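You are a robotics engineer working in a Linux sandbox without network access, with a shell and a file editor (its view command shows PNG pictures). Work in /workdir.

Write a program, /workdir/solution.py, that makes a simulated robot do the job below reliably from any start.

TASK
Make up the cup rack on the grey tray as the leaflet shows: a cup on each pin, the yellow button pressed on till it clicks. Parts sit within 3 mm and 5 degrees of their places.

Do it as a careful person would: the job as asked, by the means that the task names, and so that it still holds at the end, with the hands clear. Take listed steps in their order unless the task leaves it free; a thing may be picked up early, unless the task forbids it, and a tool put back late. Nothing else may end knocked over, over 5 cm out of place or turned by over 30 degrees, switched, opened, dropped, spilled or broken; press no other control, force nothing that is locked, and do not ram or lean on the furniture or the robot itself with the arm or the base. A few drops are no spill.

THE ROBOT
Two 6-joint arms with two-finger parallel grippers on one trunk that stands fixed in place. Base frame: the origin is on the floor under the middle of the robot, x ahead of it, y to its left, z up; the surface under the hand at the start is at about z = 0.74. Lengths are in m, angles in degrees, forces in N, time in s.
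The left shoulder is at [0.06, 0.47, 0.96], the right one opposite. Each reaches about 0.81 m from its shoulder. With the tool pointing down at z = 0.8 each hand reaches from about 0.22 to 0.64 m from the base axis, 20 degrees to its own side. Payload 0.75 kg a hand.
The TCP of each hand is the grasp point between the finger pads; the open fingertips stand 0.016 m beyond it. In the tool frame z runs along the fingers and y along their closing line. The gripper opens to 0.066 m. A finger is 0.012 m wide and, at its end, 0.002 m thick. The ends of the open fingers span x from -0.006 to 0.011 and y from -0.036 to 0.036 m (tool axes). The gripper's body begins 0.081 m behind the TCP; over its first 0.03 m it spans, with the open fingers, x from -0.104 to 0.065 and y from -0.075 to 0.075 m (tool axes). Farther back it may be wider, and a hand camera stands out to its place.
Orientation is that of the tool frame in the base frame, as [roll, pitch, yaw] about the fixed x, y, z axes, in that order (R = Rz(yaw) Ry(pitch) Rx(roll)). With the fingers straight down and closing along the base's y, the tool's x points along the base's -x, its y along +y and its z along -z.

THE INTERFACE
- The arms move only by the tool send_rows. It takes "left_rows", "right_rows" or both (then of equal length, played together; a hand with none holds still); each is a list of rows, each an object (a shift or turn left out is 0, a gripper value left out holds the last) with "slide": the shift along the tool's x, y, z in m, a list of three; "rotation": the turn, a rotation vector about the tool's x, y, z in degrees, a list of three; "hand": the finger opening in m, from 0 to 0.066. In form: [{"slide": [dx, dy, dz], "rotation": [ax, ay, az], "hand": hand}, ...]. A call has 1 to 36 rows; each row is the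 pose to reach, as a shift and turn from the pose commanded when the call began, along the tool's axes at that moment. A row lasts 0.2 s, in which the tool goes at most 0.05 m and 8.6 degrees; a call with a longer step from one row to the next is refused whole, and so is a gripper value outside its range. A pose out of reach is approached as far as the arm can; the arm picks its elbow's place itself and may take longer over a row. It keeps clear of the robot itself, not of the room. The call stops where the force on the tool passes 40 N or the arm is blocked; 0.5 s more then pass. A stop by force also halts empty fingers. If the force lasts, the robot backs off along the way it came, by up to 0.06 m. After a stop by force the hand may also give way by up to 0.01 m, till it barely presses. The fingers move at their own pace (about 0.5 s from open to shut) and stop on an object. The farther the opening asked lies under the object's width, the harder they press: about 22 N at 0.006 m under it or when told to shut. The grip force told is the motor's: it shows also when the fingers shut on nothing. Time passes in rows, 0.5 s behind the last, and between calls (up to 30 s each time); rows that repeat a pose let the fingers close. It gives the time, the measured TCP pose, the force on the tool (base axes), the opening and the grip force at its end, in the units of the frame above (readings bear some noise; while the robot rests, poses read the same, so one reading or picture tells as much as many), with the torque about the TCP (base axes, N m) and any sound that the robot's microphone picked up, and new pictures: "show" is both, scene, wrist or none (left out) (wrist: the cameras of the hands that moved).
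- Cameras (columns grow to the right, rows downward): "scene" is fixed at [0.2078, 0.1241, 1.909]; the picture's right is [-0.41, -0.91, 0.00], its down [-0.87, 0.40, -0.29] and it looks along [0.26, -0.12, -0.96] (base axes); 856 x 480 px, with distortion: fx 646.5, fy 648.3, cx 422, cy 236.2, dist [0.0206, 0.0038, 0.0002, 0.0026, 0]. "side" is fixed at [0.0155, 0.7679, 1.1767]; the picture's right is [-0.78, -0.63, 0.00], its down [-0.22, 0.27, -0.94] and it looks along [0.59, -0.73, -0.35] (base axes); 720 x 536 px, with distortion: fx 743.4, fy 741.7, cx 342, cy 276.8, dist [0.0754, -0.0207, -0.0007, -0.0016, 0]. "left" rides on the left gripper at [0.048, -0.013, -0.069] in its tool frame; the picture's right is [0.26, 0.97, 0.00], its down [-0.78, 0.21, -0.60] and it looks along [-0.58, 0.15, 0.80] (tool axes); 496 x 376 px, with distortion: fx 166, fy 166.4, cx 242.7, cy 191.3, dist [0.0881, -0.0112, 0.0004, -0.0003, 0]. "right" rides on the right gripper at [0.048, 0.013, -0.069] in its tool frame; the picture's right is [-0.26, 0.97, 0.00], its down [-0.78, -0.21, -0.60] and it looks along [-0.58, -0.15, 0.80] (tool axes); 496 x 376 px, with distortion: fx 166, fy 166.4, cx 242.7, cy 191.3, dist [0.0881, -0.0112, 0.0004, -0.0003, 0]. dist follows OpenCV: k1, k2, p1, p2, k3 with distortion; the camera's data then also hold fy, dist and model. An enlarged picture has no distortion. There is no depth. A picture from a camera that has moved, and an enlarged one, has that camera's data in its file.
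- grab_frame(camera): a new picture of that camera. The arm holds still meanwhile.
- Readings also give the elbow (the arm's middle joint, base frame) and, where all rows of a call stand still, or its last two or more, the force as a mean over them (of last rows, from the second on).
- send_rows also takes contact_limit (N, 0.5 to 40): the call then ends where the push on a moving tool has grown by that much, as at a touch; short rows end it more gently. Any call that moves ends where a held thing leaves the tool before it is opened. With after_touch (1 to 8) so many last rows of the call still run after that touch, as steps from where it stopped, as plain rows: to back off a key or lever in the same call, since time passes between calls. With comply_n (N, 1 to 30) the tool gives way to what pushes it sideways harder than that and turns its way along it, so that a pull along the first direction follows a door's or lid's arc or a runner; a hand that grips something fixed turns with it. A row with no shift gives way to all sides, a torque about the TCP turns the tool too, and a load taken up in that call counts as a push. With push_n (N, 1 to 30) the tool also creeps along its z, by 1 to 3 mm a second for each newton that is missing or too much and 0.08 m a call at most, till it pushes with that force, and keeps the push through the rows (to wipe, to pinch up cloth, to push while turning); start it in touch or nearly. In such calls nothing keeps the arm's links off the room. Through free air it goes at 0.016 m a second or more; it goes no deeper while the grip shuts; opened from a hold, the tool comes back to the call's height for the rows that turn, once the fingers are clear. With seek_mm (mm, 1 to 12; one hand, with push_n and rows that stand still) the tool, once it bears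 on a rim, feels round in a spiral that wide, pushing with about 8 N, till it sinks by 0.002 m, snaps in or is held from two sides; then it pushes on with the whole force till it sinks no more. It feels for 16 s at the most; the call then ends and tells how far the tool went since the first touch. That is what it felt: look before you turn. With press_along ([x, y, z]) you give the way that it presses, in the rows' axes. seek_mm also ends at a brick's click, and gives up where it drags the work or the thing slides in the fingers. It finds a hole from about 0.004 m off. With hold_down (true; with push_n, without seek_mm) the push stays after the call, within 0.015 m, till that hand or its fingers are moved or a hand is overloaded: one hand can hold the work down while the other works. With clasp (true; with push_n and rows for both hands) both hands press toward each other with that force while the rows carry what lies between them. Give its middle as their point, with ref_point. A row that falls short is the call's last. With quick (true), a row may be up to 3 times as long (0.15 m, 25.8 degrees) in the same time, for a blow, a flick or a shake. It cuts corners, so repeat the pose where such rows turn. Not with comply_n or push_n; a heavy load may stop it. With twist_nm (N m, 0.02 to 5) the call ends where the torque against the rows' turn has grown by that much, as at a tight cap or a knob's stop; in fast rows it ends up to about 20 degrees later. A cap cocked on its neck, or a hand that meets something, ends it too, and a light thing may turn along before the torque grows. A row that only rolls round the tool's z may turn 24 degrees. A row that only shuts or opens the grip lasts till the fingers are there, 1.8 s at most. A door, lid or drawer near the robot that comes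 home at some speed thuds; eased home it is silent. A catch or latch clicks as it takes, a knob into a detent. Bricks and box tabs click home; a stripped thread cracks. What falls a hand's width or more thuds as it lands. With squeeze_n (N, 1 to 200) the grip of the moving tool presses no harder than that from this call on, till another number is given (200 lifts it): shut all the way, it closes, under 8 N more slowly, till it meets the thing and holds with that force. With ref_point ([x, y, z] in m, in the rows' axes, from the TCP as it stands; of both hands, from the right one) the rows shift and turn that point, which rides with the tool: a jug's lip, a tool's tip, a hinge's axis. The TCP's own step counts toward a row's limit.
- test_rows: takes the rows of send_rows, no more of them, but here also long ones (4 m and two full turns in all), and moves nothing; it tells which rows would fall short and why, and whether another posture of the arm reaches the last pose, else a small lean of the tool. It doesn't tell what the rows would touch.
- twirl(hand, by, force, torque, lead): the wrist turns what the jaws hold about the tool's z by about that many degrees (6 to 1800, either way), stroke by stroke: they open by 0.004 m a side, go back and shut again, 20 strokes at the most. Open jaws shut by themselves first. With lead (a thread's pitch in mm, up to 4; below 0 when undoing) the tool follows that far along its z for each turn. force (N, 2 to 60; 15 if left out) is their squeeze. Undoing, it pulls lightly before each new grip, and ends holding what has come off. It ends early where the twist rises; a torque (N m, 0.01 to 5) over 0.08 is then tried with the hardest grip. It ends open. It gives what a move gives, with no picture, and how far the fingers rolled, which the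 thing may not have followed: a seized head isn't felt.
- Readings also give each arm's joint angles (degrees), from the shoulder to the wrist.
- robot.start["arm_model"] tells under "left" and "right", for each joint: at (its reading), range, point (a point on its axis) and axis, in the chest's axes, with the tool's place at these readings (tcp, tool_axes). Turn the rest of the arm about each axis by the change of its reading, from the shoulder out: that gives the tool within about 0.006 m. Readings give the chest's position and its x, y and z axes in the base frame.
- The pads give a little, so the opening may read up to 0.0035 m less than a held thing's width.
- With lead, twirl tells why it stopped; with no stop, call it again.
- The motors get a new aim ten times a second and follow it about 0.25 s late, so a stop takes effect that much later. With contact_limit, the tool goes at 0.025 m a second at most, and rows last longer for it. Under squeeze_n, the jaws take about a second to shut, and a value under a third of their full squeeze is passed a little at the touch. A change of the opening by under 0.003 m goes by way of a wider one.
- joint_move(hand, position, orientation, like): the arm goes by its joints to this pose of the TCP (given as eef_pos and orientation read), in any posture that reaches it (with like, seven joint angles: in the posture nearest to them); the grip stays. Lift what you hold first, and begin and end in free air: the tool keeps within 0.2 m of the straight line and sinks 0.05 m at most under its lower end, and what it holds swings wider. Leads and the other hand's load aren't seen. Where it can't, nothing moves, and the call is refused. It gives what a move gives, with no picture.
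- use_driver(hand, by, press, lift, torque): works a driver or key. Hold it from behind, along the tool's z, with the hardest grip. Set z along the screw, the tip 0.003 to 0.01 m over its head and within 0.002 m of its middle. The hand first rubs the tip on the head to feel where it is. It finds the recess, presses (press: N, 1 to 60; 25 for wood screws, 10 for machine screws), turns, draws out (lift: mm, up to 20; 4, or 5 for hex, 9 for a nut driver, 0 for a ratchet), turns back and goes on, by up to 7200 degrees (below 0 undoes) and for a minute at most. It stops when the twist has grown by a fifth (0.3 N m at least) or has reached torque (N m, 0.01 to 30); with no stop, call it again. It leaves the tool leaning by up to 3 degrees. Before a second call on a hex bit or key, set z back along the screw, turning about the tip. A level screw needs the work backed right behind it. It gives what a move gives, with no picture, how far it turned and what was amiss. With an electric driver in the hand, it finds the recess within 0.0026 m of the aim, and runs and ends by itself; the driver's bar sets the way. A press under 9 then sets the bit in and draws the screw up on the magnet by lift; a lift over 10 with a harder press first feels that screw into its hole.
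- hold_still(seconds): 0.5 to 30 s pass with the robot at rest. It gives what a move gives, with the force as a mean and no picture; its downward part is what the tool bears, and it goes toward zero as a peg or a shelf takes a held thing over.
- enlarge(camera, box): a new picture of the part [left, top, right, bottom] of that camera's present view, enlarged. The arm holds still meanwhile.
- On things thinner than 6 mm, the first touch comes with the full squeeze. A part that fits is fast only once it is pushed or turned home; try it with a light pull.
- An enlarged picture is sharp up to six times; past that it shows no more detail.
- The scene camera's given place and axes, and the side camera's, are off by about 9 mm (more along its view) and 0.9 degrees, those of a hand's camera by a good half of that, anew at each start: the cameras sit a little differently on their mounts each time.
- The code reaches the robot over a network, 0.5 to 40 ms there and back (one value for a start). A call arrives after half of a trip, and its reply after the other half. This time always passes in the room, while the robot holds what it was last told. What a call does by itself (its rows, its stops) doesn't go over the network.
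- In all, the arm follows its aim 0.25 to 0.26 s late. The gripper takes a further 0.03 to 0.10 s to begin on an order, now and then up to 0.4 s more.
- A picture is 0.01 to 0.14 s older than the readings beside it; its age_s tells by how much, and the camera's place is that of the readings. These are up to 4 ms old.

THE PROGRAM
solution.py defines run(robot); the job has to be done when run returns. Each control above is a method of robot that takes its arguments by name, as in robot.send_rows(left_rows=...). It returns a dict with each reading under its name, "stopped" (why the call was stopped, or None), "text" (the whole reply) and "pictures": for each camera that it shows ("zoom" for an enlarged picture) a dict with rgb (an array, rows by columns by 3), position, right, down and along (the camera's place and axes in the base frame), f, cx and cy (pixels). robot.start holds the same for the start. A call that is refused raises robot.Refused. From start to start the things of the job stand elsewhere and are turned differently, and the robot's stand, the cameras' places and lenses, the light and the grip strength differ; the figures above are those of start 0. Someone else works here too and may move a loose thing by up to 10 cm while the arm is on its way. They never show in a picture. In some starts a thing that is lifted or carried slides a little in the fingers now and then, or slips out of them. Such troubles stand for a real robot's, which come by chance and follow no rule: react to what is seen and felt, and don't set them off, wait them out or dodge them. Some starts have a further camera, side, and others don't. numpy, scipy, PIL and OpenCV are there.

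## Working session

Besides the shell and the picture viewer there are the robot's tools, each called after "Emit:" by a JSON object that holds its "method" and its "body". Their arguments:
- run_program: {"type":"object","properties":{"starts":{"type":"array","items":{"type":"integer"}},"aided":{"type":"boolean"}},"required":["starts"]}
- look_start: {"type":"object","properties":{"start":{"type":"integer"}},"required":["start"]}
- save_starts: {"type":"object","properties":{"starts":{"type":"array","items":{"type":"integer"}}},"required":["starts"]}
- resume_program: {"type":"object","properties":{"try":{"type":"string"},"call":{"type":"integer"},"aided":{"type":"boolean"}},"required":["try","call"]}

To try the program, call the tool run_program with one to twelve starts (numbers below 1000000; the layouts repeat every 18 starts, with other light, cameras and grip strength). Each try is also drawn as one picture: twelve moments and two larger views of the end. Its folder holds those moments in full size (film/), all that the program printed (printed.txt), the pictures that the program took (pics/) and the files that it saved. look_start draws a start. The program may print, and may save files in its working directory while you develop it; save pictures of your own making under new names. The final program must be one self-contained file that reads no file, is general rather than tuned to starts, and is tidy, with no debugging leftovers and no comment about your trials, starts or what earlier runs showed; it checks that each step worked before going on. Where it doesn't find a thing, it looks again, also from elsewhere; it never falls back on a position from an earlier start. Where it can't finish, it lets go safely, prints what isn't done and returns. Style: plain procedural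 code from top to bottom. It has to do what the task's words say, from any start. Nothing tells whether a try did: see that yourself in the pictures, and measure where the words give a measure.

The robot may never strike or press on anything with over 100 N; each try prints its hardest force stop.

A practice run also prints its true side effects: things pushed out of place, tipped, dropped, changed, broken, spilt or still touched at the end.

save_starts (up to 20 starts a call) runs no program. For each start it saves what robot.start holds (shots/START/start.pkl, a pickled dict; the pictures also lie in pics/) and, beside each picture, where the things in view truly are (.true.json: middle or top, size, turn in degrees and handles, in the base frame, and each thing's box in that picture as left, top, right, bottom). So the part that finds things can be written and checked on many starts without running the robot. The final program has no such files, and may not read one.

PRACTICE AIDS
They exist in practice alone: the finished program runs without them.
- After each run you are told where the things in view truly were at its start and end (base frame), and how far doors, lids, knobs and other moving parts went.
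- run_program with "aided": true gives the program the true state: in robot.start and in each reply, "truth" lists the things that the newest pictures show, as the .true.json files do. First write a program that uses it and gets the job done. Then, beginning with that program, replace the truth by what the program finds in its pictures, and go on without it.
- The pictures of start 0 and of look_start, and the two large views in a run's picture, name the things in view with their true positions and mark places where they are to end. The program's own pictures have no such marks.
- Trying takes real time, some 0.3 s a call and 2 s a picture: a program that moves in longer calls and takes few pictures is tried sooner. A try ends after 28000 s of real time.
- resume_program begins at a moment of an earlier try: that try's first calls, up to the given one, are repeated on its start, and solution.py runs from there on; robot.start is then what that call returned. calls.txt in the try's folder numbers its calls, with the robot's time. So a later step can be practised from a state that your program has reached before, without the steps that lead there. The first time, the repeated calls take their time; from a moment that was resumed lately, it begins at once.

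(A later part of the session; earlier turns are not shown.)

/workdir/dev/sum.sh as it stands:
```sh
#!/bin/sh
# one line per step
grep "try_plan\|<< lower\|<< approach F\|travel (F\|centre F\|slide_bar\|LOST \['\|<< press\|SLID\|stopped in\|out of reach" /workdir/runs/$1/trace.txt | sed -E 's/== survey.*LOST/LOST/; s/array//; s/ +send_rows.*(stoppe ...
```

Emit:
{"method": "run_program", "body": {"starts": [305,306,307,308,309,311,312,315,317,320]}}

```text
start 305: the program ran to its end; ended at 890 s after 667 calls; force stops 0; side effects: none; picture: runs/056_start305/film.png
truly, at the start (base frame, m): rack bar middle [0.695, 0.19, 0.749], turned -85.0 degrees; mandrel pin middle [0.469, -0.093, 0.824], turned -87.0 degrees; trimmed cup middle [0.639, 0.517, 0.784], turned 20.0 degrees; mandrel pin middle [0.529, -0.09, 0.824], turned -87.0 degrees; trimmed cup middle [0.521, 0.525, 0.784], turned 48.0 degrees; mandrel pin middle [0.589, -0.088, 0.824], turned -87.0 degrees; trimmed cup middle [0.373, 0.131, 0.784], turned 52.0 degrees; mandrel pin middle [0.502, -0.152, 0.824], turned -87.0 degrees; trimmed cup middle [0.278, 0.285, 0.784], turned -21.0 degrees; mandrel pin middle [0.562, -0.149, 0.824], turned -87.0 degrees; trimmed cup middle [0.64, 0.427, 0.784], turned -13.0 degrees; lot button middle [0.524, -0.278, 0.748], turned 7.0 degrees; grey set-up tray middle [0.538, 0.16, 0.761], turned -90.0 degrees; pin block middle [0.531, -0.12, 0.755], turned -87.0 degrees
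truly, at the end (base frame, m): rack bar middle [0.538, 0.161, 0.769], turned -90.0 degrees; mandrel pin middle [0.537, 0.301, 0.832], turned -72.0 degrees; trimmed cup middle [0.536, 0.162, 0.863], turned -69.0 degrees; mandrel pin middle [0.538, 0.231, 0.832], turned -10.0 degrees; trimmed cup middle [0.537, 0.3, 0.863], turned 23.0 degrees; mandrel pin middle [0.538, 0.021, 0.832], turned -79.0 degrees; trimmed cup middle [0.537, 0.232, 0.863], turned 20.0 degrees; mandrel pin middle [0.537, 0.161, 0.832], turned -25.0 degrees; trimmed cup middle [0.538, 0.021, 0.863], turned 39.0 degrees; mandrel pin middle [0.537, 0.091, 0.832], turned -50.0 degrees; trimmed cup middle [0.538, 0.092, 0.863], turned -69.0 degrees; lot button middle [0.492, 0.265, 0.766], turned 91.0 degrees

start 306: the program ran to its end; ended at 938 s after 739 calls; force stops 0; side effects: none; picture: runs/056_start306/film.png
truly, at the start (base frame, m): rack bar middle [0.618, 0.089, 0.749], turned -88.0 degrees; mandrel pin middle [0.433, -0.244, 0.824], turned -80.0 degrees; trimmed cup middle [0.619, 0.333, 0.784], turned -4.0 degrees; mandrel pin middle [0.492, -0.233, 0.824], turned -80.0 degrees; trimmed cup middle [0.392, 0.236, 0.784], turned -3.0 degrees; mandrel pin middle [0.551, -0.222, 0.824], turned -80.0 degrees; trimmed cup middle [0.505, 0.319, 0.784], turned 114.0 degrees; mandrel pin middle [0.473, -0.297, 0.824], turned -80.0 degrees; trimmed cup middle [0.401, 0.347, 0.784], turned 14.0 degrees; mandrel pin middle [0.532, -0.287, 0.824], turned -80.0 degrees; trimmed cup middle [0.57, 0.406, 0.784], turned 164.0 degrees; lot button middle [0.628, -0.202, 0.748], turned -2.0 degrees; mould base middle [0.488, -0.83, 0.805], turned -90.0 degrees; core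 plate middle [0.443, -0.58, 0.749], turned -90.0 degrees; stripper plate middle [0.538, -0.58, 0.745], turned -90.0 degrees; riser block middle [0.448, -1.005, 0.762], turned -90.0 degrees
truly, at the end (base frame, m): rack bar middle [0.488, 0.009, 0.769], turned -90.0 degrees; mandrel pin middle [0.488, 0.15, 0.832], turned -46.0 degrees; trimmed cup middle [0.487, -0.131, 0.863], turned -69.0 degrees; mandrel pin middle [0.489, 0.079, 0.832], turned -47.0 degrees; trimmed cup middle [0.488, -0.061, 0.863], turned -123.0 degrees; mandrel pin middle [0.489, 0.01, 0.832], turned -38.0 degrees; trimmed cup middle [0.489, 0.08, 0.863], turned 60.0 degrees; mandrel pin middle [0.488, -0.131, 0.832], turned -64.0 degrees; trimmed cup middle [0.489, 0.01, 0.863], turned -70.0 degrees; mandrel pin middle [0.488, -0.061, 0.832], turned -35.0 degrees; trimmed cup middle [0.489, 0.149, 0.863], turned 132.0 degrees; lot button middle [0.442, 0.115, 0.766], turned 120.0 degrees
truly, parts that move: brown mailer right front ear turns from 90 (shut) to 0 (open) degrees: -0 at the start, -0 to -0 on the way, -0 at the end

start 307: the program ran to its end; ended at 831 s after 644 calls; force stops 0; side effects: none; picture: runs/056_start307/film.png
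truly, at the start (base frame, m): rack bar middle [0.628, -0.213, 0.749], turned -96.0 degrees; mandrel pin middle [0.4, -0.465, 0.824], turned -64.0 degrees; trimmed cup middle [0.573, 0.107, 0.784], turned 28.0 degrees; mandrel pin middle [0.453, -0.438, 0.824], turned -64.0 degrees; trimmed cup middle [0.299, -0.189, 0.784], turned 160.0 degrees; mandrel pin middle [0.507, -0.411, 0.824], turned -64.0 degrees; trimmed cup middle [0.289, 0.182, 0.784], turned -46.0 degrees; mandrel pin middle [0.453, -0.505, 0.824], turned -64.0 degrees; trimmed cup middle [0.463, 0.203, 0.784], turned -133.0 degrees; mandrel pin middle [0.507, -0.478, 0.824], turned -64.0 degrees; trimmed cup middle [0.656, 0.112, 0.784], turned -98.0 degrees; lot button middle [0.332, -0.333, 0.748], turned 128.0 degrees; grey set-up tray middle [0.488, -0.14, 0.761], turned -90.0 degrees; core plate middle [0.443, -0.73, 0.749], turned -90.0 degrees
truly, at the end (base frame, m): rack bar middle [0.488, -0.14, 0.769], turned -90.0 degrees; mandrel pin middle [0.488, -0.28, 0.832], turned -41.0 degrees; trimmed cup middle [0.488, -0.07, 0.863], turned 11.0 degrees; mandrel pin middle [0.487, -0.14, 0.832], turned -63.0 degrees; trimmed cup middle [0.487, -0.281, 0.863], turned 172.0 degrees; mandrel pin middle [0.487, -0.001, 0.832], turned -9.0 degrees; trimmed cup middle [0.487, -0.211, 0.863], turned 174.0 degrees; mandrel pin middle [0.487, -0.21, 0.832], turned -65.0 degrees; trimmed cup middle [0.486, -0.141, 0.863], turned -135.0 degrees; mandrel pin middle [0.487, -0.07, 0.832], turned -1.0 degrees; trimmed cup middle [0.487, -0.001, 0.863], turned -116.0 degrees; lot button middle [0.442, -0.035, 0.766], turned 112.0 degrees; brown mailer right front ear middle [0.376, 0.775, 0.741],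 turned to -0.0 degrees (shut 90.0, open 0.0); brown mailer front wall middle [0.375, 0.89, 0.741], turned to 0.0 degrees (shut 90.0, open 0.0)
truly, parts that move: brown mailer right front ear turns from 90 (shut) to 0 (open) degrees: -0 at the start, -0 to -0 on the way, -0 at the end; brown mailer front wall turns from 90 (shut) to 0 (open) degrees: 0 at the start, 0 to 0 on the way, 0 at the end; brown mailer right outer wall turns from 90 (shut) to 0 (open) degrees: -0 at the start, -0 to -0 on the way, -0 at the end

start 308: the program ran to its end; ended at 712 s after 541 calls; force stops 0; side effects: none; picture: runs/056_start308/film.png
truly, at the start (base frame, m): rack bar middle [0.64, 0.188, 0.749], turned -94.0 degrees; mandrel pin middle [0.426, -0.057, 0.824], turned -94.0 degrees; trimmed cup middle [0.356, 0.218, 0.784], turned 173.0 degrees; mandrel pin middle [0.486, -0.061, 0.824], turned -94.0 degrees; trimmed cup middle [0.532, 0.438, 0.784], turned -11.0 degrees; mandrel pin middle [0.546, -0.066, 0.824], turned -94.0 degrees; trimmed cup middle [0.282, 0.27, 0.784], turned 5.0 degrees; mandrel pin middle [0.451, -0.119, 0.824], turned -94.0 degrees; trimmed cup middle [0.667, 0.513, 0.784], turned 77.0 degrees; mandrel pin middle [0.511, -0.123, 0.824], turned -94.0 degrees; trimmed cup middle [0.643, 0.647, 0.784], turned 84.0 degrees; lot button middle [0.391, 0.149, 0.748], turned -71.0 degrees; mould base middle [0.488, -0.63, 0.805], turned -90.0 degrees; riser block middle [0.448, -0.805, 0.762], turned -90.0 degrees; grey set-up tray middle [0.488, 0.21, 0.761], turned -90.0 degrees; ejector plate middle [0.613, -0.63, 0.775], turned -90.0 degrees
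truly, at the end (base frame, m): rack bar middle [0.489, 0.21, 0.769], turned -90.0 degrees; mandrel pin middle [0.488, 0.351, 0.832], turned -54.0 degrees; trimmed cup middle [0.488, 0.211, 0.863], turned 146.0 degrees; mandrel pin middle [0.488, 0.281, 0.832], turned -34.0 degrees; trimmed cup middle [0.49, 0.069, 0.863], turned -41.0 degrees; mandrel pin middle [0.488, 0.141, 0.832], turned -41.0 degrees; trimmed cup middle [0.488, 0.141, 0.863], turned -14.0 degrees; mandrel pin middle [0.489, 0.21, 0.832], turned -32.0 degrees; trimmed cup middle [0.488, 0.28, 0.863], turned -4.0 degrees; mandrel pin middle [0.489, 0.07, 0.832], turned -64.0 degrees; trimmed cup middle [0.488, 0.35, 0.863], turned 51.0 degrees; lot button middle [0.442, 0.315, 0.766], turned -38.0 degrees; riser block middle [0.448, -0.805, 0.762], turned -90.0 degrees
truly, parts that move: brown mailer right inner wall turns from 90 (shut) to 0 (open) degrees: 0 at the start, 0 to 0 on the way, 0 at the end

start 309: the program ran to its end; ended at 793 s after 597 calls; force stops 0; side effects: none; picture: runs/056_start309/film.png
truly, at the start (base frame, m): rack bar middle [0.657, -0.104, 0.749], turned -91.0 degrees; mandrel pin middle [0.461, -0.327, 0.824], turned -99.0 degrees; trimmed cup middle [0.454, 0.318, 0.784], turned 88.0 degrees; mandrel pin middle [0.52, -0.337, 0.824], turned -99.0 degrees; trimmed cup middle [0.242, 0.151, 0.784], turned -106.0 degrees; mandrel pin middle [0.579, -0.346, 0.824], turned -99.0 degrees; trimmed cup middle [0.695, 0.211, 0.784], turned -166.0 degrees; mandrel pin middle [0.481, -0.391, 0.824], turned -99.0 degrees; trimmed cup middle [0.585, 0.185, 0.784], turned 179.0 degrees; mandrel pin middle [0.54, -0.401, 0.824], turned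 -99.0 degrees; trimmed cup middle [0.654, 0.114, 0.784], turned 83.0 degrees; lot button middle [0.441, -0.471, 0.748], turned -52.0 degrees; pin block middle [0.515, -0.366, 0.755], turned -99.0 degrees; grey set-up tray middle [0.488, -0.09, 0.761], turned -90.0 degrees; core plate middle [0.443, -0.68, 0.749], turned -90.0 degrees; stripper plate middle [0.538, -0.68, 0.745], turned -90.0 degrees
truly, at the end (base frame, m): rack bar middle [0.488, -0.091, 0.769], turned -90.0 degrees; mandrel pin middle [0.488, -0.231, 0.832], turned -89.0 degrees; trimmed cup middle [0.488, 0.048, 0.863], turned 64.0 degrees; mandrel pin middle [0.488, -0.091, 0.832], turned -103.0 degrees; trimmed cup middle [0.487, -0.232, 0.863], turned 163.0 degrees; mandrel pin middle [0.488, -0.021, 0.832], turned -48.0 degrees; trimmed cup middle [0.487, -0.09, 0.863], turned 176.0 degrees; mandrel pin middle [0.488, -0.161, 0.832], turned -102.0 degrees; trimmed cup middle [0.487, -0.163, 0.863], turned 173.0 degrees; mandrel pin middle [0.489, 0.049, 0.832], turned -31.0 degrees; trimmed cup middle [0.487, -0.021, 0.863], turned 53.0 degrees; lot button middle [0.442, 0.015, 0.766], turned -35.0 degrees; brown mailer right front ear middle [0.376, 0.825, 0.741], turned to -0.0 degrees (shut 90.0, open 0.0); brown mailer front wall middle [0.375, 0.94, 0.741], turned to 0.0 degrees (shut 90.0, open 0.0); core plate middle [0.443, -0.68, 0.749], turned -90.0 degrees; brown mailer right wall top middle [0.464, 0.778, 0.741], turned to 0.0 degrees (shut 90.0, open 0.0)
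truly, parts that move: brown mailer right front ear turns from 90 (shut) to 0 (open) degrees: -0 at the start, -0 to -0 on the way, -0 at the end; brown mailer front wall turns from 90 (shut) to 0 (open) degrees: 0 at the start, 0 to 0 on the way, 0 at the end; brown mailer right wall top turns from 90 (shut) to 0 (open) degrees: 0 at the start, 0 to 0 on the way, 0 at the end; brown mailer right outer wall turns from 90 (shut) to 0 (open) degrees: -0 at the start, -0 to -0 on the way, -0 at the end; brown mailer right inner wall turns from 90 (shut) to 0 (open) degrees: 0 at the start, 0 to 0 on the way, 0 at the end

start 311: the program ran to its end; ended at 1245 s after 730 calls; force stops 1, the hardest at 40 N; side effects: none; picture: runs/056_start311/film.png
truly, at the start (base frame, m): rack bar middle [0.625, 0.072, 0.749], turned -92.0 degrees; mandrel pin middle [0.507, -0.229, 0.824], turned -121.0 degrees; trimmed cup middle [0.664, 0.358, 0.784], turned -37.0 degrees; mandrel pin middle [0.558, -0.261, 0.824], turned -121.0 degrees; trimmed cup middle [0.58, 0.426, 0.784], turned -80.0 degrees; mandrel pin middle [0.609, -0.292, 0.824], turned -121.0 degrees; trimmed cup middle [0.451, 0.327, 0.784], turned -86.0 degrees; mandrel pin middle [0.501, -0.296, 0.824], turned -121.0 degrees; trimmed cup middle [0.527, 0.329, 0.784], turned -174.0 degrees; mandrel pin middle [0.552, -0.328, 0.824], turned -121.0 degrees; trimmed cup middle [0.307, 0.366, 0.784], turned 175.0 degrees; lot button middle [0.383, -0.172, 0.748], turned -121.0 degrees; grey set-up tray middle [0.488, 0.01, 0.761], turned -90.0 degrees; pin block middle [0.542, -0.286, 0.755], turned -121.0 degrees
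truly, at the end (base frame, m): rack bar middle [0.488, 0.013, 0.769], turned -90.0 degrees; mandrel pin middle [0.488, 0.084, 0.832], turned 18.0 degrees; trimmed cup middle [0.664, 0.358, 0.784], turned -37.0 degrees; mandrel pin middle [0.488, 0.153, 0.832], turned -90.0 degrees; trimmed cup middle [0.58, 0.426, 0.784], turned -80.0 degrees; mandrel pin middle [0.685, 0.054, 0.753], turned 14.0 degrees; trimmed cup middle [0.451, 0.327, 0.784], turned -86.0 degrees; mandrel pin middle [0.489, -0.056, 0.832], turned -87.0 degrees; trimmed cup middle [0.527, 0.329, 0.784], turned -174.0 degrees; mandrel pin middle [0.488, -0.127, 0.832], turned -143.0 degrees; trimmed cup middle [0.307, 0.366, 0.784], turned 175.0 degrees; lot button middle [0.443, 0.118, 0.766], turned -44.0 degrees; brown mailer right front ear middle [0.376, 0.925, 0.741], turned to -0.0 degrees (shut 90.0, open 0.0)
truly, parts that move: brown mailer right front ear turns from 90 (shut) to 0 (open) degrees: -0 at the start, -0 to -0 on the way, -0 at the end; brown mailer right inner wall turns from 90 (shut) to 0 (open) degrees: 0 at the start, 0 to 0 on the way, 0 at the end
Not done: 1 x pin not in place.
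Not done: 5 x cup not in place.

start 312: the program ran to its end; ended at 824 s after 639 calls; force stops 2, the hardest at 40 N; side effects: none; picture: runs/056_start312/film.png
truly, at the start (base frame, m): rack bar middle [0.668, -0.135, 0.749], turned -96.0 degrees; mandrel pin middle [0.533, -0.407, 0.824], turned -62.0 degrees; trimmed cup middle [0.365, -0.056, 0.784], turned 116.0 degrees; mandrel pin middle [0.586, -0.379, 0.824], turned -62.0 degrees; trimmed cup middle [0.46, 0.304, 0.784], turned -116.0 degrees; mandrel pin middle [0.639, -0.351, 0.824], turned -62.0 degrees; trimmed cup middle [0.474, 0.202, 0.784], turned -106.0 degrees; mandrel pin middle [0.587, -0.446, 0.824], turned -62.0 degrees; trimmed cup middle [0.561, 0.235, 0.784], turned -85.0 degrees; mandrel pin middle [0.64, -0.418, 0.824], turned -62.0 degrees; trimmed cup middle [0.343, 0.07, 0.784], turned 67.0 degrees; lot button middle [0.439, -0.327, 0.748], turned 140.0 degrees; pin block middle [0.6, -0.405, 0.755], turned -62.0 degrees; grey set-up tray middle [0.538, -0.09, 0.761], turned -90.0 degrees; core plate middle [0.493, -0.68, 0.749], turned -90.0 degrees
truly, at the end (base frame, m): rack bar middle [0.539, -0.091, 0.769], turned -90.0 degrees; mandrel pin middle [0.539, -0.231, 0.832], turned -50.0 degrees; trimmed cup middle [0.538, -0.162, 0.863], turned 148.0 degrees; mandrel pin middle [0.539, -0.091, 0.832], turned -10.0 degrees; trimmed cup middle [0.539, -0.092, 0.863], turned -130.0 degrees; mandrel pin middle [0.539, -0.021, 0.832], turned -64.0 degrees; trimmed cup middle [0.538, 0.049, 0.863], turned -137.0 degrees; mandrel pin middle [0.539, -0.161, 0.832], turned -50.0 degrees; trimmed cup middle [0.539, -0.021, 0.863], turned -174.0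 degrees; mandrel pin middle [0.538, 0.049, 0.832], turned -19.0 degrees; trimmed cup middle [0.537, -0.231, 0.863], turned 31.0 degrees; lot button middle [0.492, 0.015, 0.766], turned -157.0 degrees
truly, parts that move: brown mailer right front ear turns from 90 (shut) to 0 (open) degrees: -0 at the start, -0 to -0 on the way, -0 at the end; brown mailer right inner wall turns from 90 (shut) to 0 (open) degrees: 0 at the start, 0 to 0 on the way, 0 at the end

start 315: the program ran to its end; ended at 808 s after 579 calls; force stops 0; side effects: none; picture: runs/056_start315/film.png
truly, at the start (base frame, m): rack bar middle [0.621, 0.071, 0.749], turned 81.0 degrees; mandrel pin middle [0.508, -0.231, 0.824], turned -105.0 degrees; trimmed cup middle [0.436, 0.308, 0.784], turned 68.0 degrees; mandrel pin middle [0.566, -0.247, 0.824], turned -105.0 degrees; trimmed cup middle [0.513, 0.439, 0.784], turned 160.0 degrees; mandrel pin middle [0.624, -0.263, 0.824], turned -105.0 degrees; trimmed cup middle [0.529, 0.296, 0.784], turned -45.0 degrees; mandrel pin middle [0.521, -0.297, 0.824], turned -105.0 degrees; trimmed cup middle [0.557, 0.369, 0.784], turned 85.0 degrees; mandrel pin middle [0.579, -0.313, 0.824], turned -105.0 degrees; trimmed cup middle [0.357, 0.187, 0.784], turned -167.0 degrees; lot button middle [0.599, -0.39, 0.748], turned -109.0 degrees; pin block middle [0.558, -0.276, 0.755], turned -105.0 degrees; grey set-up tray middle [0.488, 0.01, 0.761], turned -90.0 degrees
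truly, at the end (base frame, m): rack bar middle [0.487, 0.011, 0.769], turned 90.0 degrees; mandrel pin middle [0.487, -0.129, 0.832], turned -94.0 degrees; trimmed cup middle [0.488, 0.081, 0.863], turned 12.0 degrees; mandrel pin middle [0.487, -0.059, 0.832], turned -60.0 degrees; trimmed cup middle [0.487, 0.151, 0.863], turned 126.0 degrees; mandrel pin middle [0.487, 0.011, 0.832], turned -64.0 degrees; trimmed cup middle [0.486, 0.012, 0.863], turned -89.0 degrees; mandrel pin middle [0.487, 0.151, 0.832], turned -68.0 degrees; trimmed cup middle [0.487, -0.059, 0.863], turned 104.0 degrees; mandrel pin middle [0.487, 0.081, 0.832], turned -89.0 degrees; trimmed cup middle [0.486, -0.129, 0.863], turned 148.0 degrees; lot button middle [0.442, 0.115, 0.766], turned -115.0 degrees
truly, parts that move: brown mailer right front ear turns from 90 (shut) to 0 (open) degrees: -0 at the start, -0 to -0 on the way, -0 at the end

start 317: the program ran to its end; ended at 868 s after 660 calls; force stops 0; side effects: none; picture: runs/056_start317/film.png
truly, at the start (base frame, m): rack bar middle [0.648, -0.087, 0.749], turned -87.0 degrees; mandrel pin middle [0.442, -0.349, 0.824], turned -76.0 degrees; trimmed cup middle [0.41, 0.164, 0.784], turned 54.0 degrees; mandrel pin middle [0.501, -0.334, 0.824], turned -76.0 degrees; trimmed cup middle [0.31, 0.147, 0.784], turned -103.0 degrees; mandrel pin middle [0.559, -0.32, 0.824], turned -76.0 degrees; trimmed cup middle [0.483, 0.284, 0.784], turned -164.0 degrees; mandrel pin middle [0.486, -0.4, 0.824], turned -76.0 degrees; trimmed cup middle [0.409, 0.257, 0.784], turned 8.0 degrees; mandrel pin middle [0.544, -0.385, 0.824], turned -76.0 degrees; trimmed cup middle [0.584, 0.234, 0.784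], turned 45.0 degrees; lot button middle [0.76, -0.389, 0.748], turned -20.0 degrees; grey set-up tray middle [0.488, -0.09, 0.761], turned -90.0 degrees; pin block middle [0.508, -0.363, 0.755], turned -76.0 degrees
truly, at the end (base frame, m): rack bar middle [0.487, -0.09, 0.769], turned -90.0 degrees; mandrel pin middle [0.487, -0.23, 0.832], turned -64.0 degrees; trimmed cup middle [0.487, -0.16, 0.863], turned -26.0 degrees; mandrel pin middle [0.487, -0.09, 0.832], turned -81.0 degrees; trimmed cup middle [0.485, -0.231, 0.863], turned -143.0 degrees; mandrel pin middle [0.487, -0.02, 0.832], turned -33.0 degrees; trimmed cup middle [0.486, 0.051, 0.863], turned 146.0 degrees; mandrel pin middle [0.487, -0.16, 0.832], turned -61.0 degrees; trimmed cup middle [0.487, -0.02, 0.863], turned 60.0 degrees; mandrel pin middle [0.487, 0.05, 0.832], turned -32.0 degrees; trimmed cup middle [0.486, -0.089, 0.863], turned -55.0 degrees; lot button middle [0.442, 0.015, 0.766], turned -16.0 degrees; brown mailer right front ear middle [0.376, 0.825, 0.741], turned to -0.0 degrees (shut 90.0, open 0.0); brown mailer front wall middle [0.375, 0.94, 0.741], turned to 0.0 degrees (shut 90.0, open 0.0); brown mailer right inner wall middle [0.464, 0.743, 0.741], turned to 0.0 degrees (shut 90.0, open 0.0)
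truly, parts that move: brown mailer right front ear turns from 90 (shut) to 0 (open) degrees: -0 at the start, -0 to -0 on the way, -0 at the end; brown mailer front wall turns from 90 (shut) to 0 (open) degrees: 0 at the start, 0 to 0 on the way, 0 at the end; brown mailer right inner wall turns from 90 (shut) to 0 (open) degrees: 0 at the start, 0 to 0 on the way, 0 at the end

start 320: the program ran to its end; ended at 907 s after 688 calls; force stops 0; side effects: none; picture: runs/056_start320/film.png
truly, at the start (base frame, m): rack bar middle [0.638, 0.184, 0.749], turned -88.0 degrees; mandrel pin middle [0.443, -0.229, 0.824], turned -64.0 degrees; trimmed cup middle [0.28, 0.25, 0.784], turned -146.0 degrees; mandrel pin middle [0.497, -0.202, 0.824], turned -64.0 degrees; trimmed cup middle [0.358, 0.402, 0.784], turned 67.0 degrees; mandrel pin middle [0.55, -0.176, 0.824], turned -64.0 degrees; trimmed cup middle [0.373, 0.296, 0.784], turned -47.0 degrees; mandrel pin middle [0.496, -0.269, 0.824], turned -64.0 degrees; trimmed cup middle [0.505, 0.535, 0.784], turned 101.0 degrees; mandrel pin middle [0.55, -0.243, 0.824], turned -64.0 degrees; trimmed cup middle [0.723, 0.355, 0.784], turned 9.0 degrees; lot button middle [0.624, -0.017, 0.748], turned 83.0 degrees; mould base middle [0.488, -0.73, 0.805], turned -90.0 degrees; riser block middle [0.448, -0.905, 0.762], turned -90.0 degrees; grey set-up tray middle [0.488, 0.11, 0.761], turned -90.0 degrees; ejector plate middle [0.613, -0.73, 0.775], turned -90.0 degrees
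truly, at the end (base frame, m): rack bar middle [0.489, 0.109, 0.769], turned -90.0 degrees; mandrel pin middle [0.488, 0.25, 0.832], turned -33.0 degrees; trimmed cup middle [0.489, 0.039, 0.863], turned -123.0 degrees; mandrel pin middle [0.489, 0.039, 0.832], turned -48.0 degrees; trimmed cup middle [0.488, 0.179, 0.863], turned 5.0 degrees; mandrel pin middle [0.488, -0.031, 0.832], turned -54.0 degrees; trimmed cup middle [0.489, 0.109, 0.863], turned -65.0 degrees; mandrel pin middle [0.488, 0.18, 0.832], turned 7.0 degrees; trimmed cup middle [0.488, 0.25, 0.863], turned 65.0 degrees; mandrel pin middle [0.489, 0.109, 0.832], turned -70.0 degrees; trimmed cup middle [0.488, -0.032, 0.863], turned -43.0 degrees; lot button middle [0.442, 0.215, 0.766], turned -149.0 degrees
truly, parts that move: brown mailer right inner wall turns from 90 (shut) to 0 (open) degrees: 0 at the start, 0 to 0 on the way, 0 at the end
```

```bash
cd /workdir; sh dev/sum.sh 056_start311 330 | sed -E 's/lower \(True, \(\[[^]]*\]\)\)/L/g'
```

```text
[6 c16 slide_bar 10.0 left bar h10 | slide_bar (True, ([ 0.4, -15.8, 0. , 0. , -0. , 2.7])) | 
[10 c35 10.3 left bar h10 l35 seat tray [ 0. 0. 20.] | [31 c79 252s]stopped in row 2 (left hand): the force on the tool pass | L | (True, 'bar') | 
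[39 c99 6.4 right button h10 l37 seat tray [-46.2 105. 18. ] | L | press (True, ['snap']) | (True, 'button') | 
[54 c152 5.3 right pin 5 h88 l20 seat bar [0. 0. 1.] | L | (True, 'pin 5') | 
[67 c194 0.1 left pin 5 h88 l20 seat bar [ 0. 140. 1.] | L | (True, 'pin 5') | 
[82 c243 0.1 right pin 4 h88 l20 seat bar [ 0. -140. 1.] | L | SLID pin 4 True [-0.7 -0.6 3.2 -0.6 0.8] | (True, 'pin 4') | 
[99 c296 1.4 right pin 3 h88 l33 seat bar [ 0. 70. 1.] | L | (True, 'pin 3') | 
[112 c335 0.5 right pin 2 h88 l20 seat bar [ 0. -70. 1.] | L | (True, 'pin 2') | 
[125 c374 0.5 right pin 1 h88 l20 seat bar [0. 0. 1.] | L | (True, 'pin 1') | LOST ['pin 5'] | 
[161 c511 0.1 left pin 3 h88 l20 seat bar [ 0. 140. 1.] | approach False | (False, 'pin 3') | LOST ['pin 1', 'pin 3'] | 
[176 c553 0.8 left pin 2 h88 l33 seat bar [ 0. 140. 1.] | L | (True, 'pin 2') | 
[201 c601 19.8 right pin 1 h112 l-51 seat bar [ 0. 70. 1.] | L | (True, 'pin 1') | 
[218 c640 10.7 left pin 3 h88 l-55 seat bar [ 0. -70. 1.] | L | (True, 'pin 3') | 
[235 c709 inf | (False, None) | 
[236 c712 inf | (False, None) | 
[237 c715 inf | (False, None) | 
[238 c718 inf | (False, None) | 
[239 c721 inf | (False, None) | 
[240 c724 inf | (False, None) | 
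[241 c727 inf | (False, None) | 
```

View /workdir/runs/056_start311/film.png

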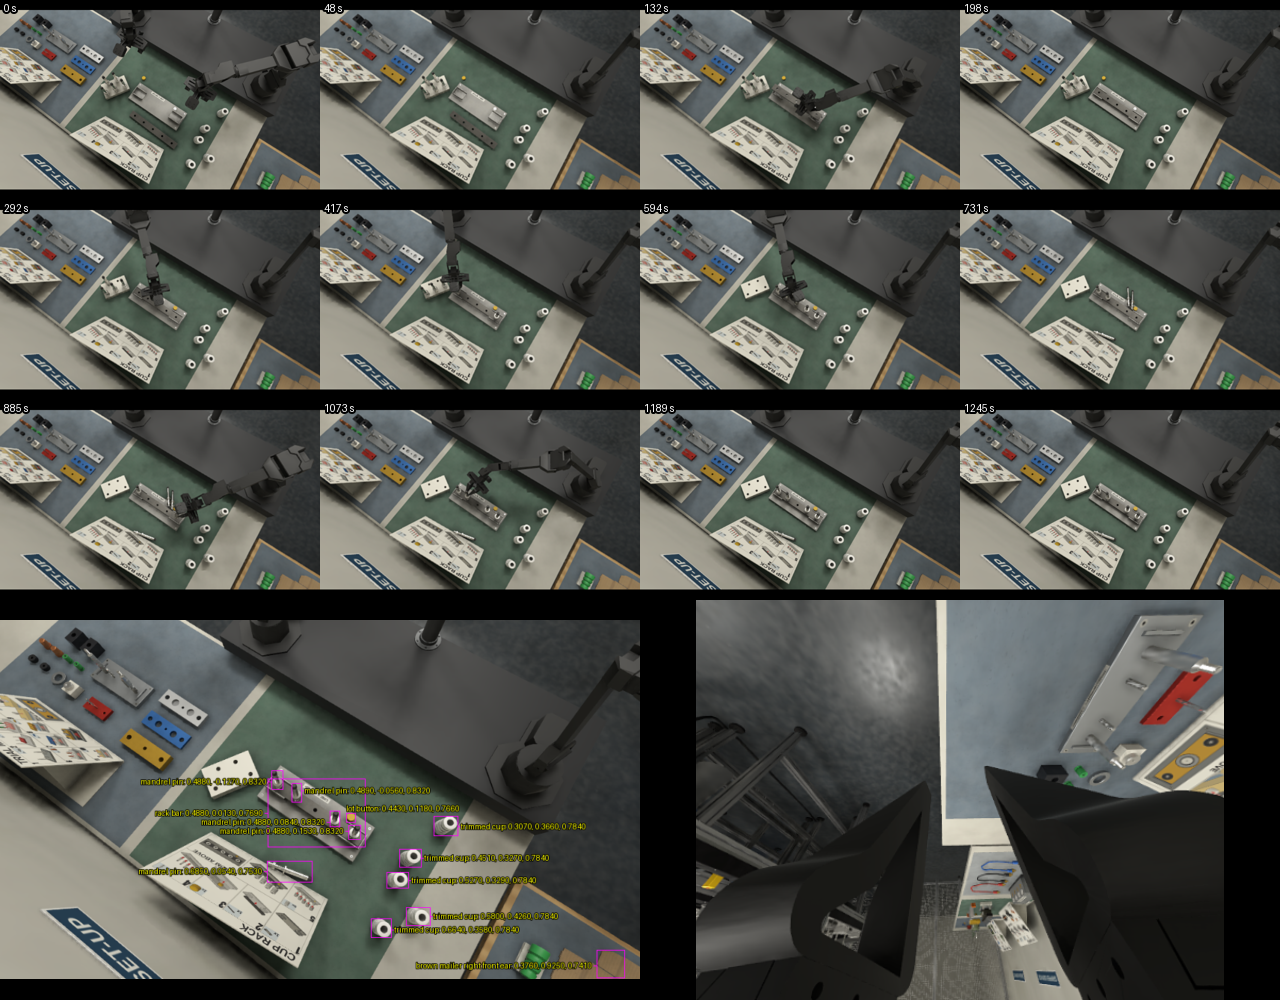

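```bash
cd /workdir; grep -n "try_plan" runs/056_start311/trace.txt | sed -n 15,18p | cut -c1-150; awk '/\[13[2-9] |\[14[0-1] /' runs/056_start311/trace.txt | cut -c1-230 | grep -v "try_pose" | head -60
```

```text
558:[125 c374 756s] >> try_plan cost=0.5 hand=right name=pin 1 height=88 lean=20 seat bar [0. 0. 1.]
674:[154 c478 915s] << try_plan (True, 'pin 1')
726:[161 c511 1059s] >> try_plan cost=0.1 hand=left name=pin 3 height=88 lean=20 seat bar [  0. 140.   1.]
738:[163 c516 1080s] << try_plan (False, 'pin 3')
[132 c391 789s]   locate right 0.76 step [ 0.2  0.1  0.3  0.1 -0.  -0.1] sd [0.9 0.9 0.3 0.1 0.1 0.2] tray:225/0.9 bar:255/0.9 button:76/0.8 pin 2:192/0.7 cup 2:9/0.7 pin 3:78/0.8 cup 4:30/0.5 cup 5:13/0.4
[132 c392 790s]     send_rows r {'n': 2} t560 [487.6   8.  879.8] F [16.4, 17.8, -2.5] w15.1 33.3   
[132 c392 790s]       err [ 1.4 -0.5  0.5] dq [-0.3 -0.5  0.3 -2.  -1.2 -0.5] q [ 47.  54.  40.   3.  67. -13.] way [-1 -1  1  1 -1 -1]
[132 c399 797s]       trim 1.5 -> 0.5 in 7 z 0.5
[132 c399 797s] << centre True
[132 c400 799s]     send_rows r {'n': 6} t569 [488.    9.5 874.6] F [8.8, 10.4, 7.8] w15.1 33.1   
[132 c400 799s]       err [ 2.   3.2 10.4] dq [ -1.5 -10.4   2.9   4.7  -3.7   2.9] q [ 47.  53.  42.   4.  65. -13.] way [-1  1  1  1 -1  1]
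[132 c401 802s]     send_rows r {'n': 5} t570 [485.5   4.7 886.6] F [1.1, 0.4, -7.8] w15.1 32.9   
[132 c401 802s]       err [-3.9 -5.8 -2.6] dq [-2.2 -7.7 17.7  2.9 -0.2 -3.1] q [ 47.  52.  42.   4.  67. -13.] way [-1 -1 -1 -1  1  1]
[133 c403 804s]   locate pin 1 0.82 step [-3.7 -5.3  0.3 -3.5  2.5 -0. ] sd [0.1 0.1 0.1 0.1 0.1 1.5] pin 1:336/0.8
[134 c403 804s]   locate right 0.80 step [-0.2 -0.1 -0.4 -0.1  0.   0.1] sd [0.9 0.9 0.3 0.1 0.1 0.2] tray:229/0.9 bar:221/0.9 button:71/0.8 pin 2:225/0.8 cup 2:11/0.7 pin 3:82/0.7 cup 4:33/0.6 pin 5:6/0.8 cup 5:8/0.8
[134 c404 807s]     send_rows r {'n': 4} t572 [487.1   6.5 886.2] F [15.2, 16.5, -2.6] w15.1 32.5   
[134 c404 807s]       err [ 0.7 -1.  -0.5] dq [-1.4  1.2 -1.5  0.1  1.4  5.2] q [ 47.  49.  49.   5.  59. -13.] way [ 1 -1  1  1 -1 -1]
[135 c406 808s]   locate pin 1 0.85 step [ 0.  0.  0.  0. -0.  0.] sd [0.1 0.1 0.1 0.1 0.1 1.5] pin 1:334/0.9
[136 c406 809s]   locate right 0.80 step [ 0.1 -0.  -0.  -0.1  0.  -0. ] sd [0.9 0.9 0.4 0.1 0.1 0.2] tray:214/0.9 bar:271/0.9 button:96/0.8 pin 2:189/0.8 cup 2:16/0.7 pin 3:127/0.8 cup 4:33/0.6 pin 5:19/0.6
[136 c407 810s]     send_rows r {'n': 3} t574 [489.2   7.6 883.1] F [1.9, 0.8, 1.2] w15.1 33.1   
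[136 c407 810s]       err [3.9 0.5 4.3] dq [-2.2  0.9 -8.9  0.3  3.8 -3.3] q [ 47.  49.  49.   5.  58. -14.] way [ 1  1  1 -1 -1 -1]
[136 c408 812s]     send_rows r {'n': 3} t575 [489.    8.  881.8] F [12.0, 13.4, -1.4] w15.1 32.8   
[136 c408 812s]       err [3.8 1.1 3. ] dq [-1.8  1.1 -6.4  0.5  0.1 -3.2] q [ 47.  49.  50.   5.  58. -14.] way [ 1 -1  1 -1 -1  1]
[136 c418 823s]       trim 3.9 -> 0.9 in 10 z -2.2
[136 c418 823s] << centre True
[136 c419 825s]     send_rows r {'n': 6} t586 [486.5   8.2 874.5] F [-0.2, 0.7, 8.1] w15.1 33.3   
[136 c419 825s]       err [ 0.5  2.2 10.7] dq [-1.3 -8.4 -2.7  5.2  4.9  1.6] q [ 47.  49.  51.   5.  56. -14.] way [-1  1  1  1 -1 -1]
[136 c420 827s]     send_rows r {'n': 5} t588 [483.5   4.5 879.6] F [1.3, 1.3, -7.4] w15.1 33.6   
[136 c420 827s]       err [-5.1 -5.9 -9.2] dq [-0.1  5.1  3.5 -1.3  8.5  3.3] q [ 47.  49.  50.   5.  59. -13.] way [-1 -1 -1 -1  1  1]
[137 c422 829s]   locate pin 1 0.79 step [-2.  -4.2  0.3 -2.7  1.2 -0. ] sd [0.2 0.3 0.1 0.3 0.2 1.5] pin 1:340/0.8
[138 c422 830s]   locate right 0.79 step [-0.   0.   0.1  0.  -0.   0. ] sd [0.9 0.9 0.4 0.1 0.1 0.2] tray:228/0.9 bar:229/0.9 button:69/0.8 pin 2:214/0.7 cup 2:12/0.7 pin 3:82/0.8 cup 4:34/0.5 pin 5:7/0.8 cup 5:8/0.6
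[138 c423 832s]     send_rows r {'n': 4} t589 [484.7   7.9 885.7] F [13.6, 14.8, -5.0] w15.1 33.3   
[138 c423 832s]       err [-1.1  1.4 -1. ] dq [ 0.8 -0.7  3.8  2.6 -4.7 -2.7] q [ 47.  46.  55.   7.  53. -15.] way [-1 -1  1  1 -1 -1]
[139 c425 834s]   locate pin 1 0.84 step [-0.1 -0.3 -0.  -0.2  0.1  0. ] sd [0.1 0.1 0.1 0.1 0.1 1.5] pin 1:339/0.9
[140 c425 834s]   locate right 0.80 step [-0.  -0.1 -0.2 -0.  -0.   0. ] sd [0.8 0.9 0.4 0.1 0.1 0.2] tray:191/0.9 bar:280/0.9 button:77/0.7 pin 2:149/0.8 cup 2:18/0.8 pin 3:147/0.8 cup 4:44/0.7 pin 5:26/0.7
[140 c426 835s]     send_rows r {'n': 3} t591 [486.4   6.4 880.8] F [1.5, 2.1, 0.7] w15.1 33.2   
[140 c426 835s]       err [ 1.3 -0.4  2.3] dq [-0.3 -3.6  3.2 -2.  -3.   1.9] q [ 47.  46.  56.   6.  51. -15.] way [-1  1  1 -1 -1  1]
[140 c435 845s]       trim 1.4 -> 0.6 in 9 z 0.1
[140 c435 845s] << centre True
[140 c436 847s]     send_rows r {'n': 5} t601 [489.4  10.9 874.7] F [-0.3, 0.4, 4.3] w15.1 32.9   
[140 c436 847s]       err [ 5.1  6.1 11.2] dq [ -0.7  -3.2 -11.1   2.9  -0.3   0.9] q [ 47.  47.  56.   7.  50. -16.] way [-1  1  1  1 -1 -1]
[140 c437 849s]     send_rows r {'n': 5} t602 [490.4  12.1 887.4] F [0.5, -0.3, -8.0] w15.1 32.8   
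[140 c437 849s]       err [ 1.1  1.  -1.1] dq [ 0.2  4.5 -6.3 -0.9  1.6 -0.1] q [ 47.  47.  54.   7.  52. -15.] way [-1 -1 -1 -1  1  1]
[141 c439 851s]   locate pin 1 0.85 step [ 0.  -0.2 -0.  -0.2  0.   0. ] sd [0.1 0.1 0.1 0.1 0.1 1.5] pin 1:318/0.9
```

```bash
cd /workdir; cat dev/t41.py; python3 dev/t41.py cup 056 2>&1 | tail -60 | cut -c1-170
```

```text
import re,sys,glob,numpy as np
np.set_printoptions(precision=1,suppress=True,linewidth=220)
for run in sys.argv[2:]:
  for f in sorted(glob.glob('/workdir/runs/%s*/trace.txt'%run)):
    L=open(f).read().split('\n'); print(f.split('/')[-2]); name=None
    rows=[]
    for l in L:
        m=re.match(r'\[(\d+) c(\d+) (\d+)s\]\s*(.*)',l)
        if not m: continue
        s=m[4]
        if s.startswith('>> try_plan') and 'name=' in s: name=re.search(r'name=(\w+ ?\d?) .* seat (\w+ ?\d?)',s).groups(); rows=[]
        q=re.match(r'send_rows (\w) (\{.*?\}) t(\d+) \[(.*?)\] F \[(.*?)\] w([\d.]+) ([\d.]+)',s)
        if q: rows.append((q[2],np.array(q[4].split(),float),float(q[6]),int(m[3]),int(m[2])))
        if s.startswith('== survey') and name and name[0].startswith(sys.argv[1]) and name[1][:4]!='None':
            k=[i for i,r in enumerate(rows) if '200' in r[0]]
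            if k:
                k=k[-1]; print('  ',name,'w %.1f %.1f %.1f'%(rows[k-2][2],rows[k-1][2],rows[k][2]),'drift',rows[k-1][1]-rows[k-2][1],rows[k][1]-rows[k-1][1],'wall',rows[k-1][3]-rows[k-2][3],rows[k][3]-rows[k-1][3],rows[k+1][3]-rows[k][3],'!!'*('!!' in s))
            name=None
056_start305
   ('cup 3', 'pin 3') w 41.7 41.7 54.6 drift [ -1.5   0.3 -35.8] [ 0.7 -0.5 -4.6] wall 6 45 2 
   ('cup 2', 'pin 2') w 41.4 41.4 55.2 drift [ -1.1   0.8 -35.2] [ 0.3  0.1 -0.4] wall 5 4 2 
   ('cup 5', 'pin 5') w 41.1 41.1 55.2 drift [  0.2  -0.4 -34.7] [-2.6 -1.8 -2.5] wall 10 7 2 
   ('cup 4', 'pin 4') w 41.1 41.1 55.2 drift [ -4.    0.9 -35.2] [ 0.8  0.1 -3.8] wall 13 8 2 
   ('cup 1', 'pin 1') w 39.3 39.3 55.2 drift [ -2.9  -0.6 -40.2] [ 1.4  0.  -4.9] wall 9 15 1 
056_start306
   ('cup 1', 'pin 3') w 40.6 40.6 54.6 drift [ -1.7   0.9 -37.1] [ 1.  -0.3 -2.4] wall 5 12 2 
   ('cup 3', 'pin 5') w 40.9 40.9 54.9 drift [  2.6  -0.7 -35.8] [-0.2 -0.1 -0.4] wall 12 5 2 
   ('cup 2', 'pin 2') w 41.6 41.6 55.6 drift [  0.6   3.1 -36.4] [ 0.7 -0.5 -1.8] wall 7 5 2 
   ('cup 5', 'pin 4') w 40.9 40.9 54.9 drift [ -4.8   1.8 -36.6] [0.5 0.7 0.6] wall 11 5 3 
   ('cup 4', 'pin 1') w 40.9 40.9 54.9 drift [ -1.5   1.9 -39.7] [-1.1 -2.9 -4.2] wall 6 41 2 
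056_start307
   ('cup 1', 'pin 3') w 40.9 40.9 55.0 drift [ -0.8  -2.1 -36.6] [ 0.5  0.3 -0.4] wall 7 5 2 
   ('cup 2', 'pin 5') w 39.1 39.1 55.2 drift [  0.5  -1.4 -34.6] [-1.9 -0.6 -2. ] wall 5 8 1 
   ('cup 4', 'pin 2') w 41.4 41.4 55.4 drift [  0.4  -3.4 -35.5] [-1.4  1.2 -3.3] wall 10 8 2 
   ('cup 3', 'pin 4') w 41.1 41.1 55.0 drift [  1.   -1.5 -24.6] [-0.6  0.7 -1.4] wall 16 5 2 
   ('cup 5', 'pin 1') w 41.4 41.4 55.4 drift [  0.    2.3 -39.1] [-0.3  0.9 -1.1] wall 9 4 2 
056_start308
   ('cup 5', 'pin 3') w 41.4 41.4 55.2 drift [ -0.6  -3.5 -38.5] [-0.3 -1.3 -0.4] wall 6 3 2 
   ('cup 1', 'pin 2') w 41.1 41.1 55.2 drift [ -1.3   0.  -36.7] [ 0.2 -0.8 -2.3] wall 5 7 2 
   ('cup 2', 'pin 5') w 41.1 41.1 55.2 drift [ -2.1  -0.6 -34.9] [-0.2 -1.7 -0.9] wall 7 3 2 
   ('cup 3', 'pin 1') w 41.7 41.7 54.6 drift [  1.8   1.2 -36.1] [ 1.7 -3.  -3.3] wall 24 9 2 
   ('cup 4', 'pin 4') w 41.7 41.7 55.5 drift [ -1.1   0.1 -37.5] [3.5 0.3 0.2] wall 5 13 2 
056_start309
   ('cup 1', 'pin 3') w 39.6 39.6 54.5 drift [  0.3   0.5 -36.7] [ 0.5 -1.7 -0.8] wall 5 8 2 
   ('cup 4', 'pin 5') w 41.9 41.9 54.7 drift [  1.6  -1.7 -35.5] [ 0.  -0.2 -0.3] wall 8 4 2 
   ('cup 3', 'pin 2') w 39.8 39.8 55.0 drift [ -0.2  -1.4 -31.9] [-1.6  1.3 -4.9] wall 11 22 2 
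   ('cup 2', 'pin 4') w 41.4 41.4 55.4 drift [ -0.6  -0.2 -33.9] [ 0.4  0.2 -4.2] wall 7 16 2 
   ('cup 5', 'pin 1') w 39.6 39.6 54.5 drift [ -1.5  -0.2 -35.8] [-0.3 -0.2 -2.4] wall 15 5 2 
056_start311
056_start312
   ('cup 5', 'pin 3') w 41.6 41.6 55.4 drift [ -2.3   0.4 -35.9] [ 0.1 -0.8 -3.6] wall 7 15 3 
   ('cup 4', 'pin 5') w 41.4 41.4 55.4 drift [  3.7   0.6 -32.8] [-2.  -1.  -6.2] wall 11 3 2 
   ('cup 1', 'pin 2') w 41.2 41.2 55.3 drift [ 0.9  0.2 -3.4] [-2.1 -0.8  3. ] wall 12 9 3 
   ('cup 3', 'pin 4') w 41.6 41.6 55.6 drift [  2.9   0.2 -34.6] [-2.2  0.9 -3.6] wall 8 9 2 
   ('cup 2', 'pin 1') w 39.2 39.2 55.3 drift [  0.    2.1 -41.9] [-0.2 -0.7 -0.3] wall 9 8 1 
056_start315
   ('cup 1', 'pin 5') w 41.1 41.1 55.2 drift [ -0.2   1.8 -34.7] [-0.9 -1.7 -4.2] wall 9 17 2 
   ('cup 2', 'pin 3') w 39.3 39.3 55.5 drift [  0.1  -1.9 -36.3] [ 1.3 -0.2 -1. ] wall 6 10 2 
   ('cup 4', 'pin 4') w 41.7 41.7 54.9 drift [ -1.9  -1.1 -35.3] [ 0.6 -1.4 -0.9] wall 8 8 2 
   ('cup 3', 'pin 2') w 41.1 41.1 55.2 drift [ -2.   -0.9 -38.5] [ 1.7  0.5 -0.2] wall 5 7 2 
   ('cup 5', 'pin 1') w 39.3 39.3 55.5 drift [ -0.5  -1.3 -36.1] [-2.4  1.5 -3.5] wall 8 5 2 
056_start317
   ('cup 1', 'pin 3') w 41.2 41.2 55.4 drift [ -1.    1.6 -34.6] [-0.7 -0.9 -0.5] wall 10 4 2 
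   ('cup 5', 'pin 5') w 40.0 40.0 55.1 drift [  0.    1.7 -33. ] [-0.3 -0.3 -2.2] wall 5 5 2 
   ('cup 3', 'pin 2') w 39.7 39.7 54.8 drift [-2.9  1.2 -2.7] [ 0.7 -0.1  0.8] wall 31 7 2 
   ('cup 4', 'pin 4') w 41.2 41.2 55.1 drift [  0.3  -0.2 -35.8] [-0.8  0.6 -3.5] wall 4 7 2 
   ('cup 2', 'pin 1') w 39.1 39.1 55.1 drift [ -1.2  -1.1 -38.4] [ 1.4  1.3 -0.8] wall 16 5 2 
056_start320
   ('cup 5', 'pin 3') w 41.8 41.8 54.8 drift [ -0.9  -0.2 -31.3] [ 0.2  0.  -0.4] wall 5 4 3 
   ('cup 3', 'pin 5') w 40.5 40.5 55.4 drift [ -0.5  -2.  -36.7] [-2.4  0.2 -4. ] wall 10 4 2 
   ('cup 4', 'pin 4') w 41.3 41.3 55.4 drift [ -1.7  -1.  -35.5] [-0.1  1.4 -1.8] wall 12 7 3 
   ('cup 1', 'pin 2') w 39.4 39.4 54.5 drift [  1.7   0.1 -32.3] [-1.4  1.9 -2.8] wall 6 6 1 
   ('cup 2', 'pin 1') w 39.7 39.7 54.8 drift [ -0.9  -2.2 -36.7] [ 0.4  3.7 -4.4] wall 8 51 1 
```

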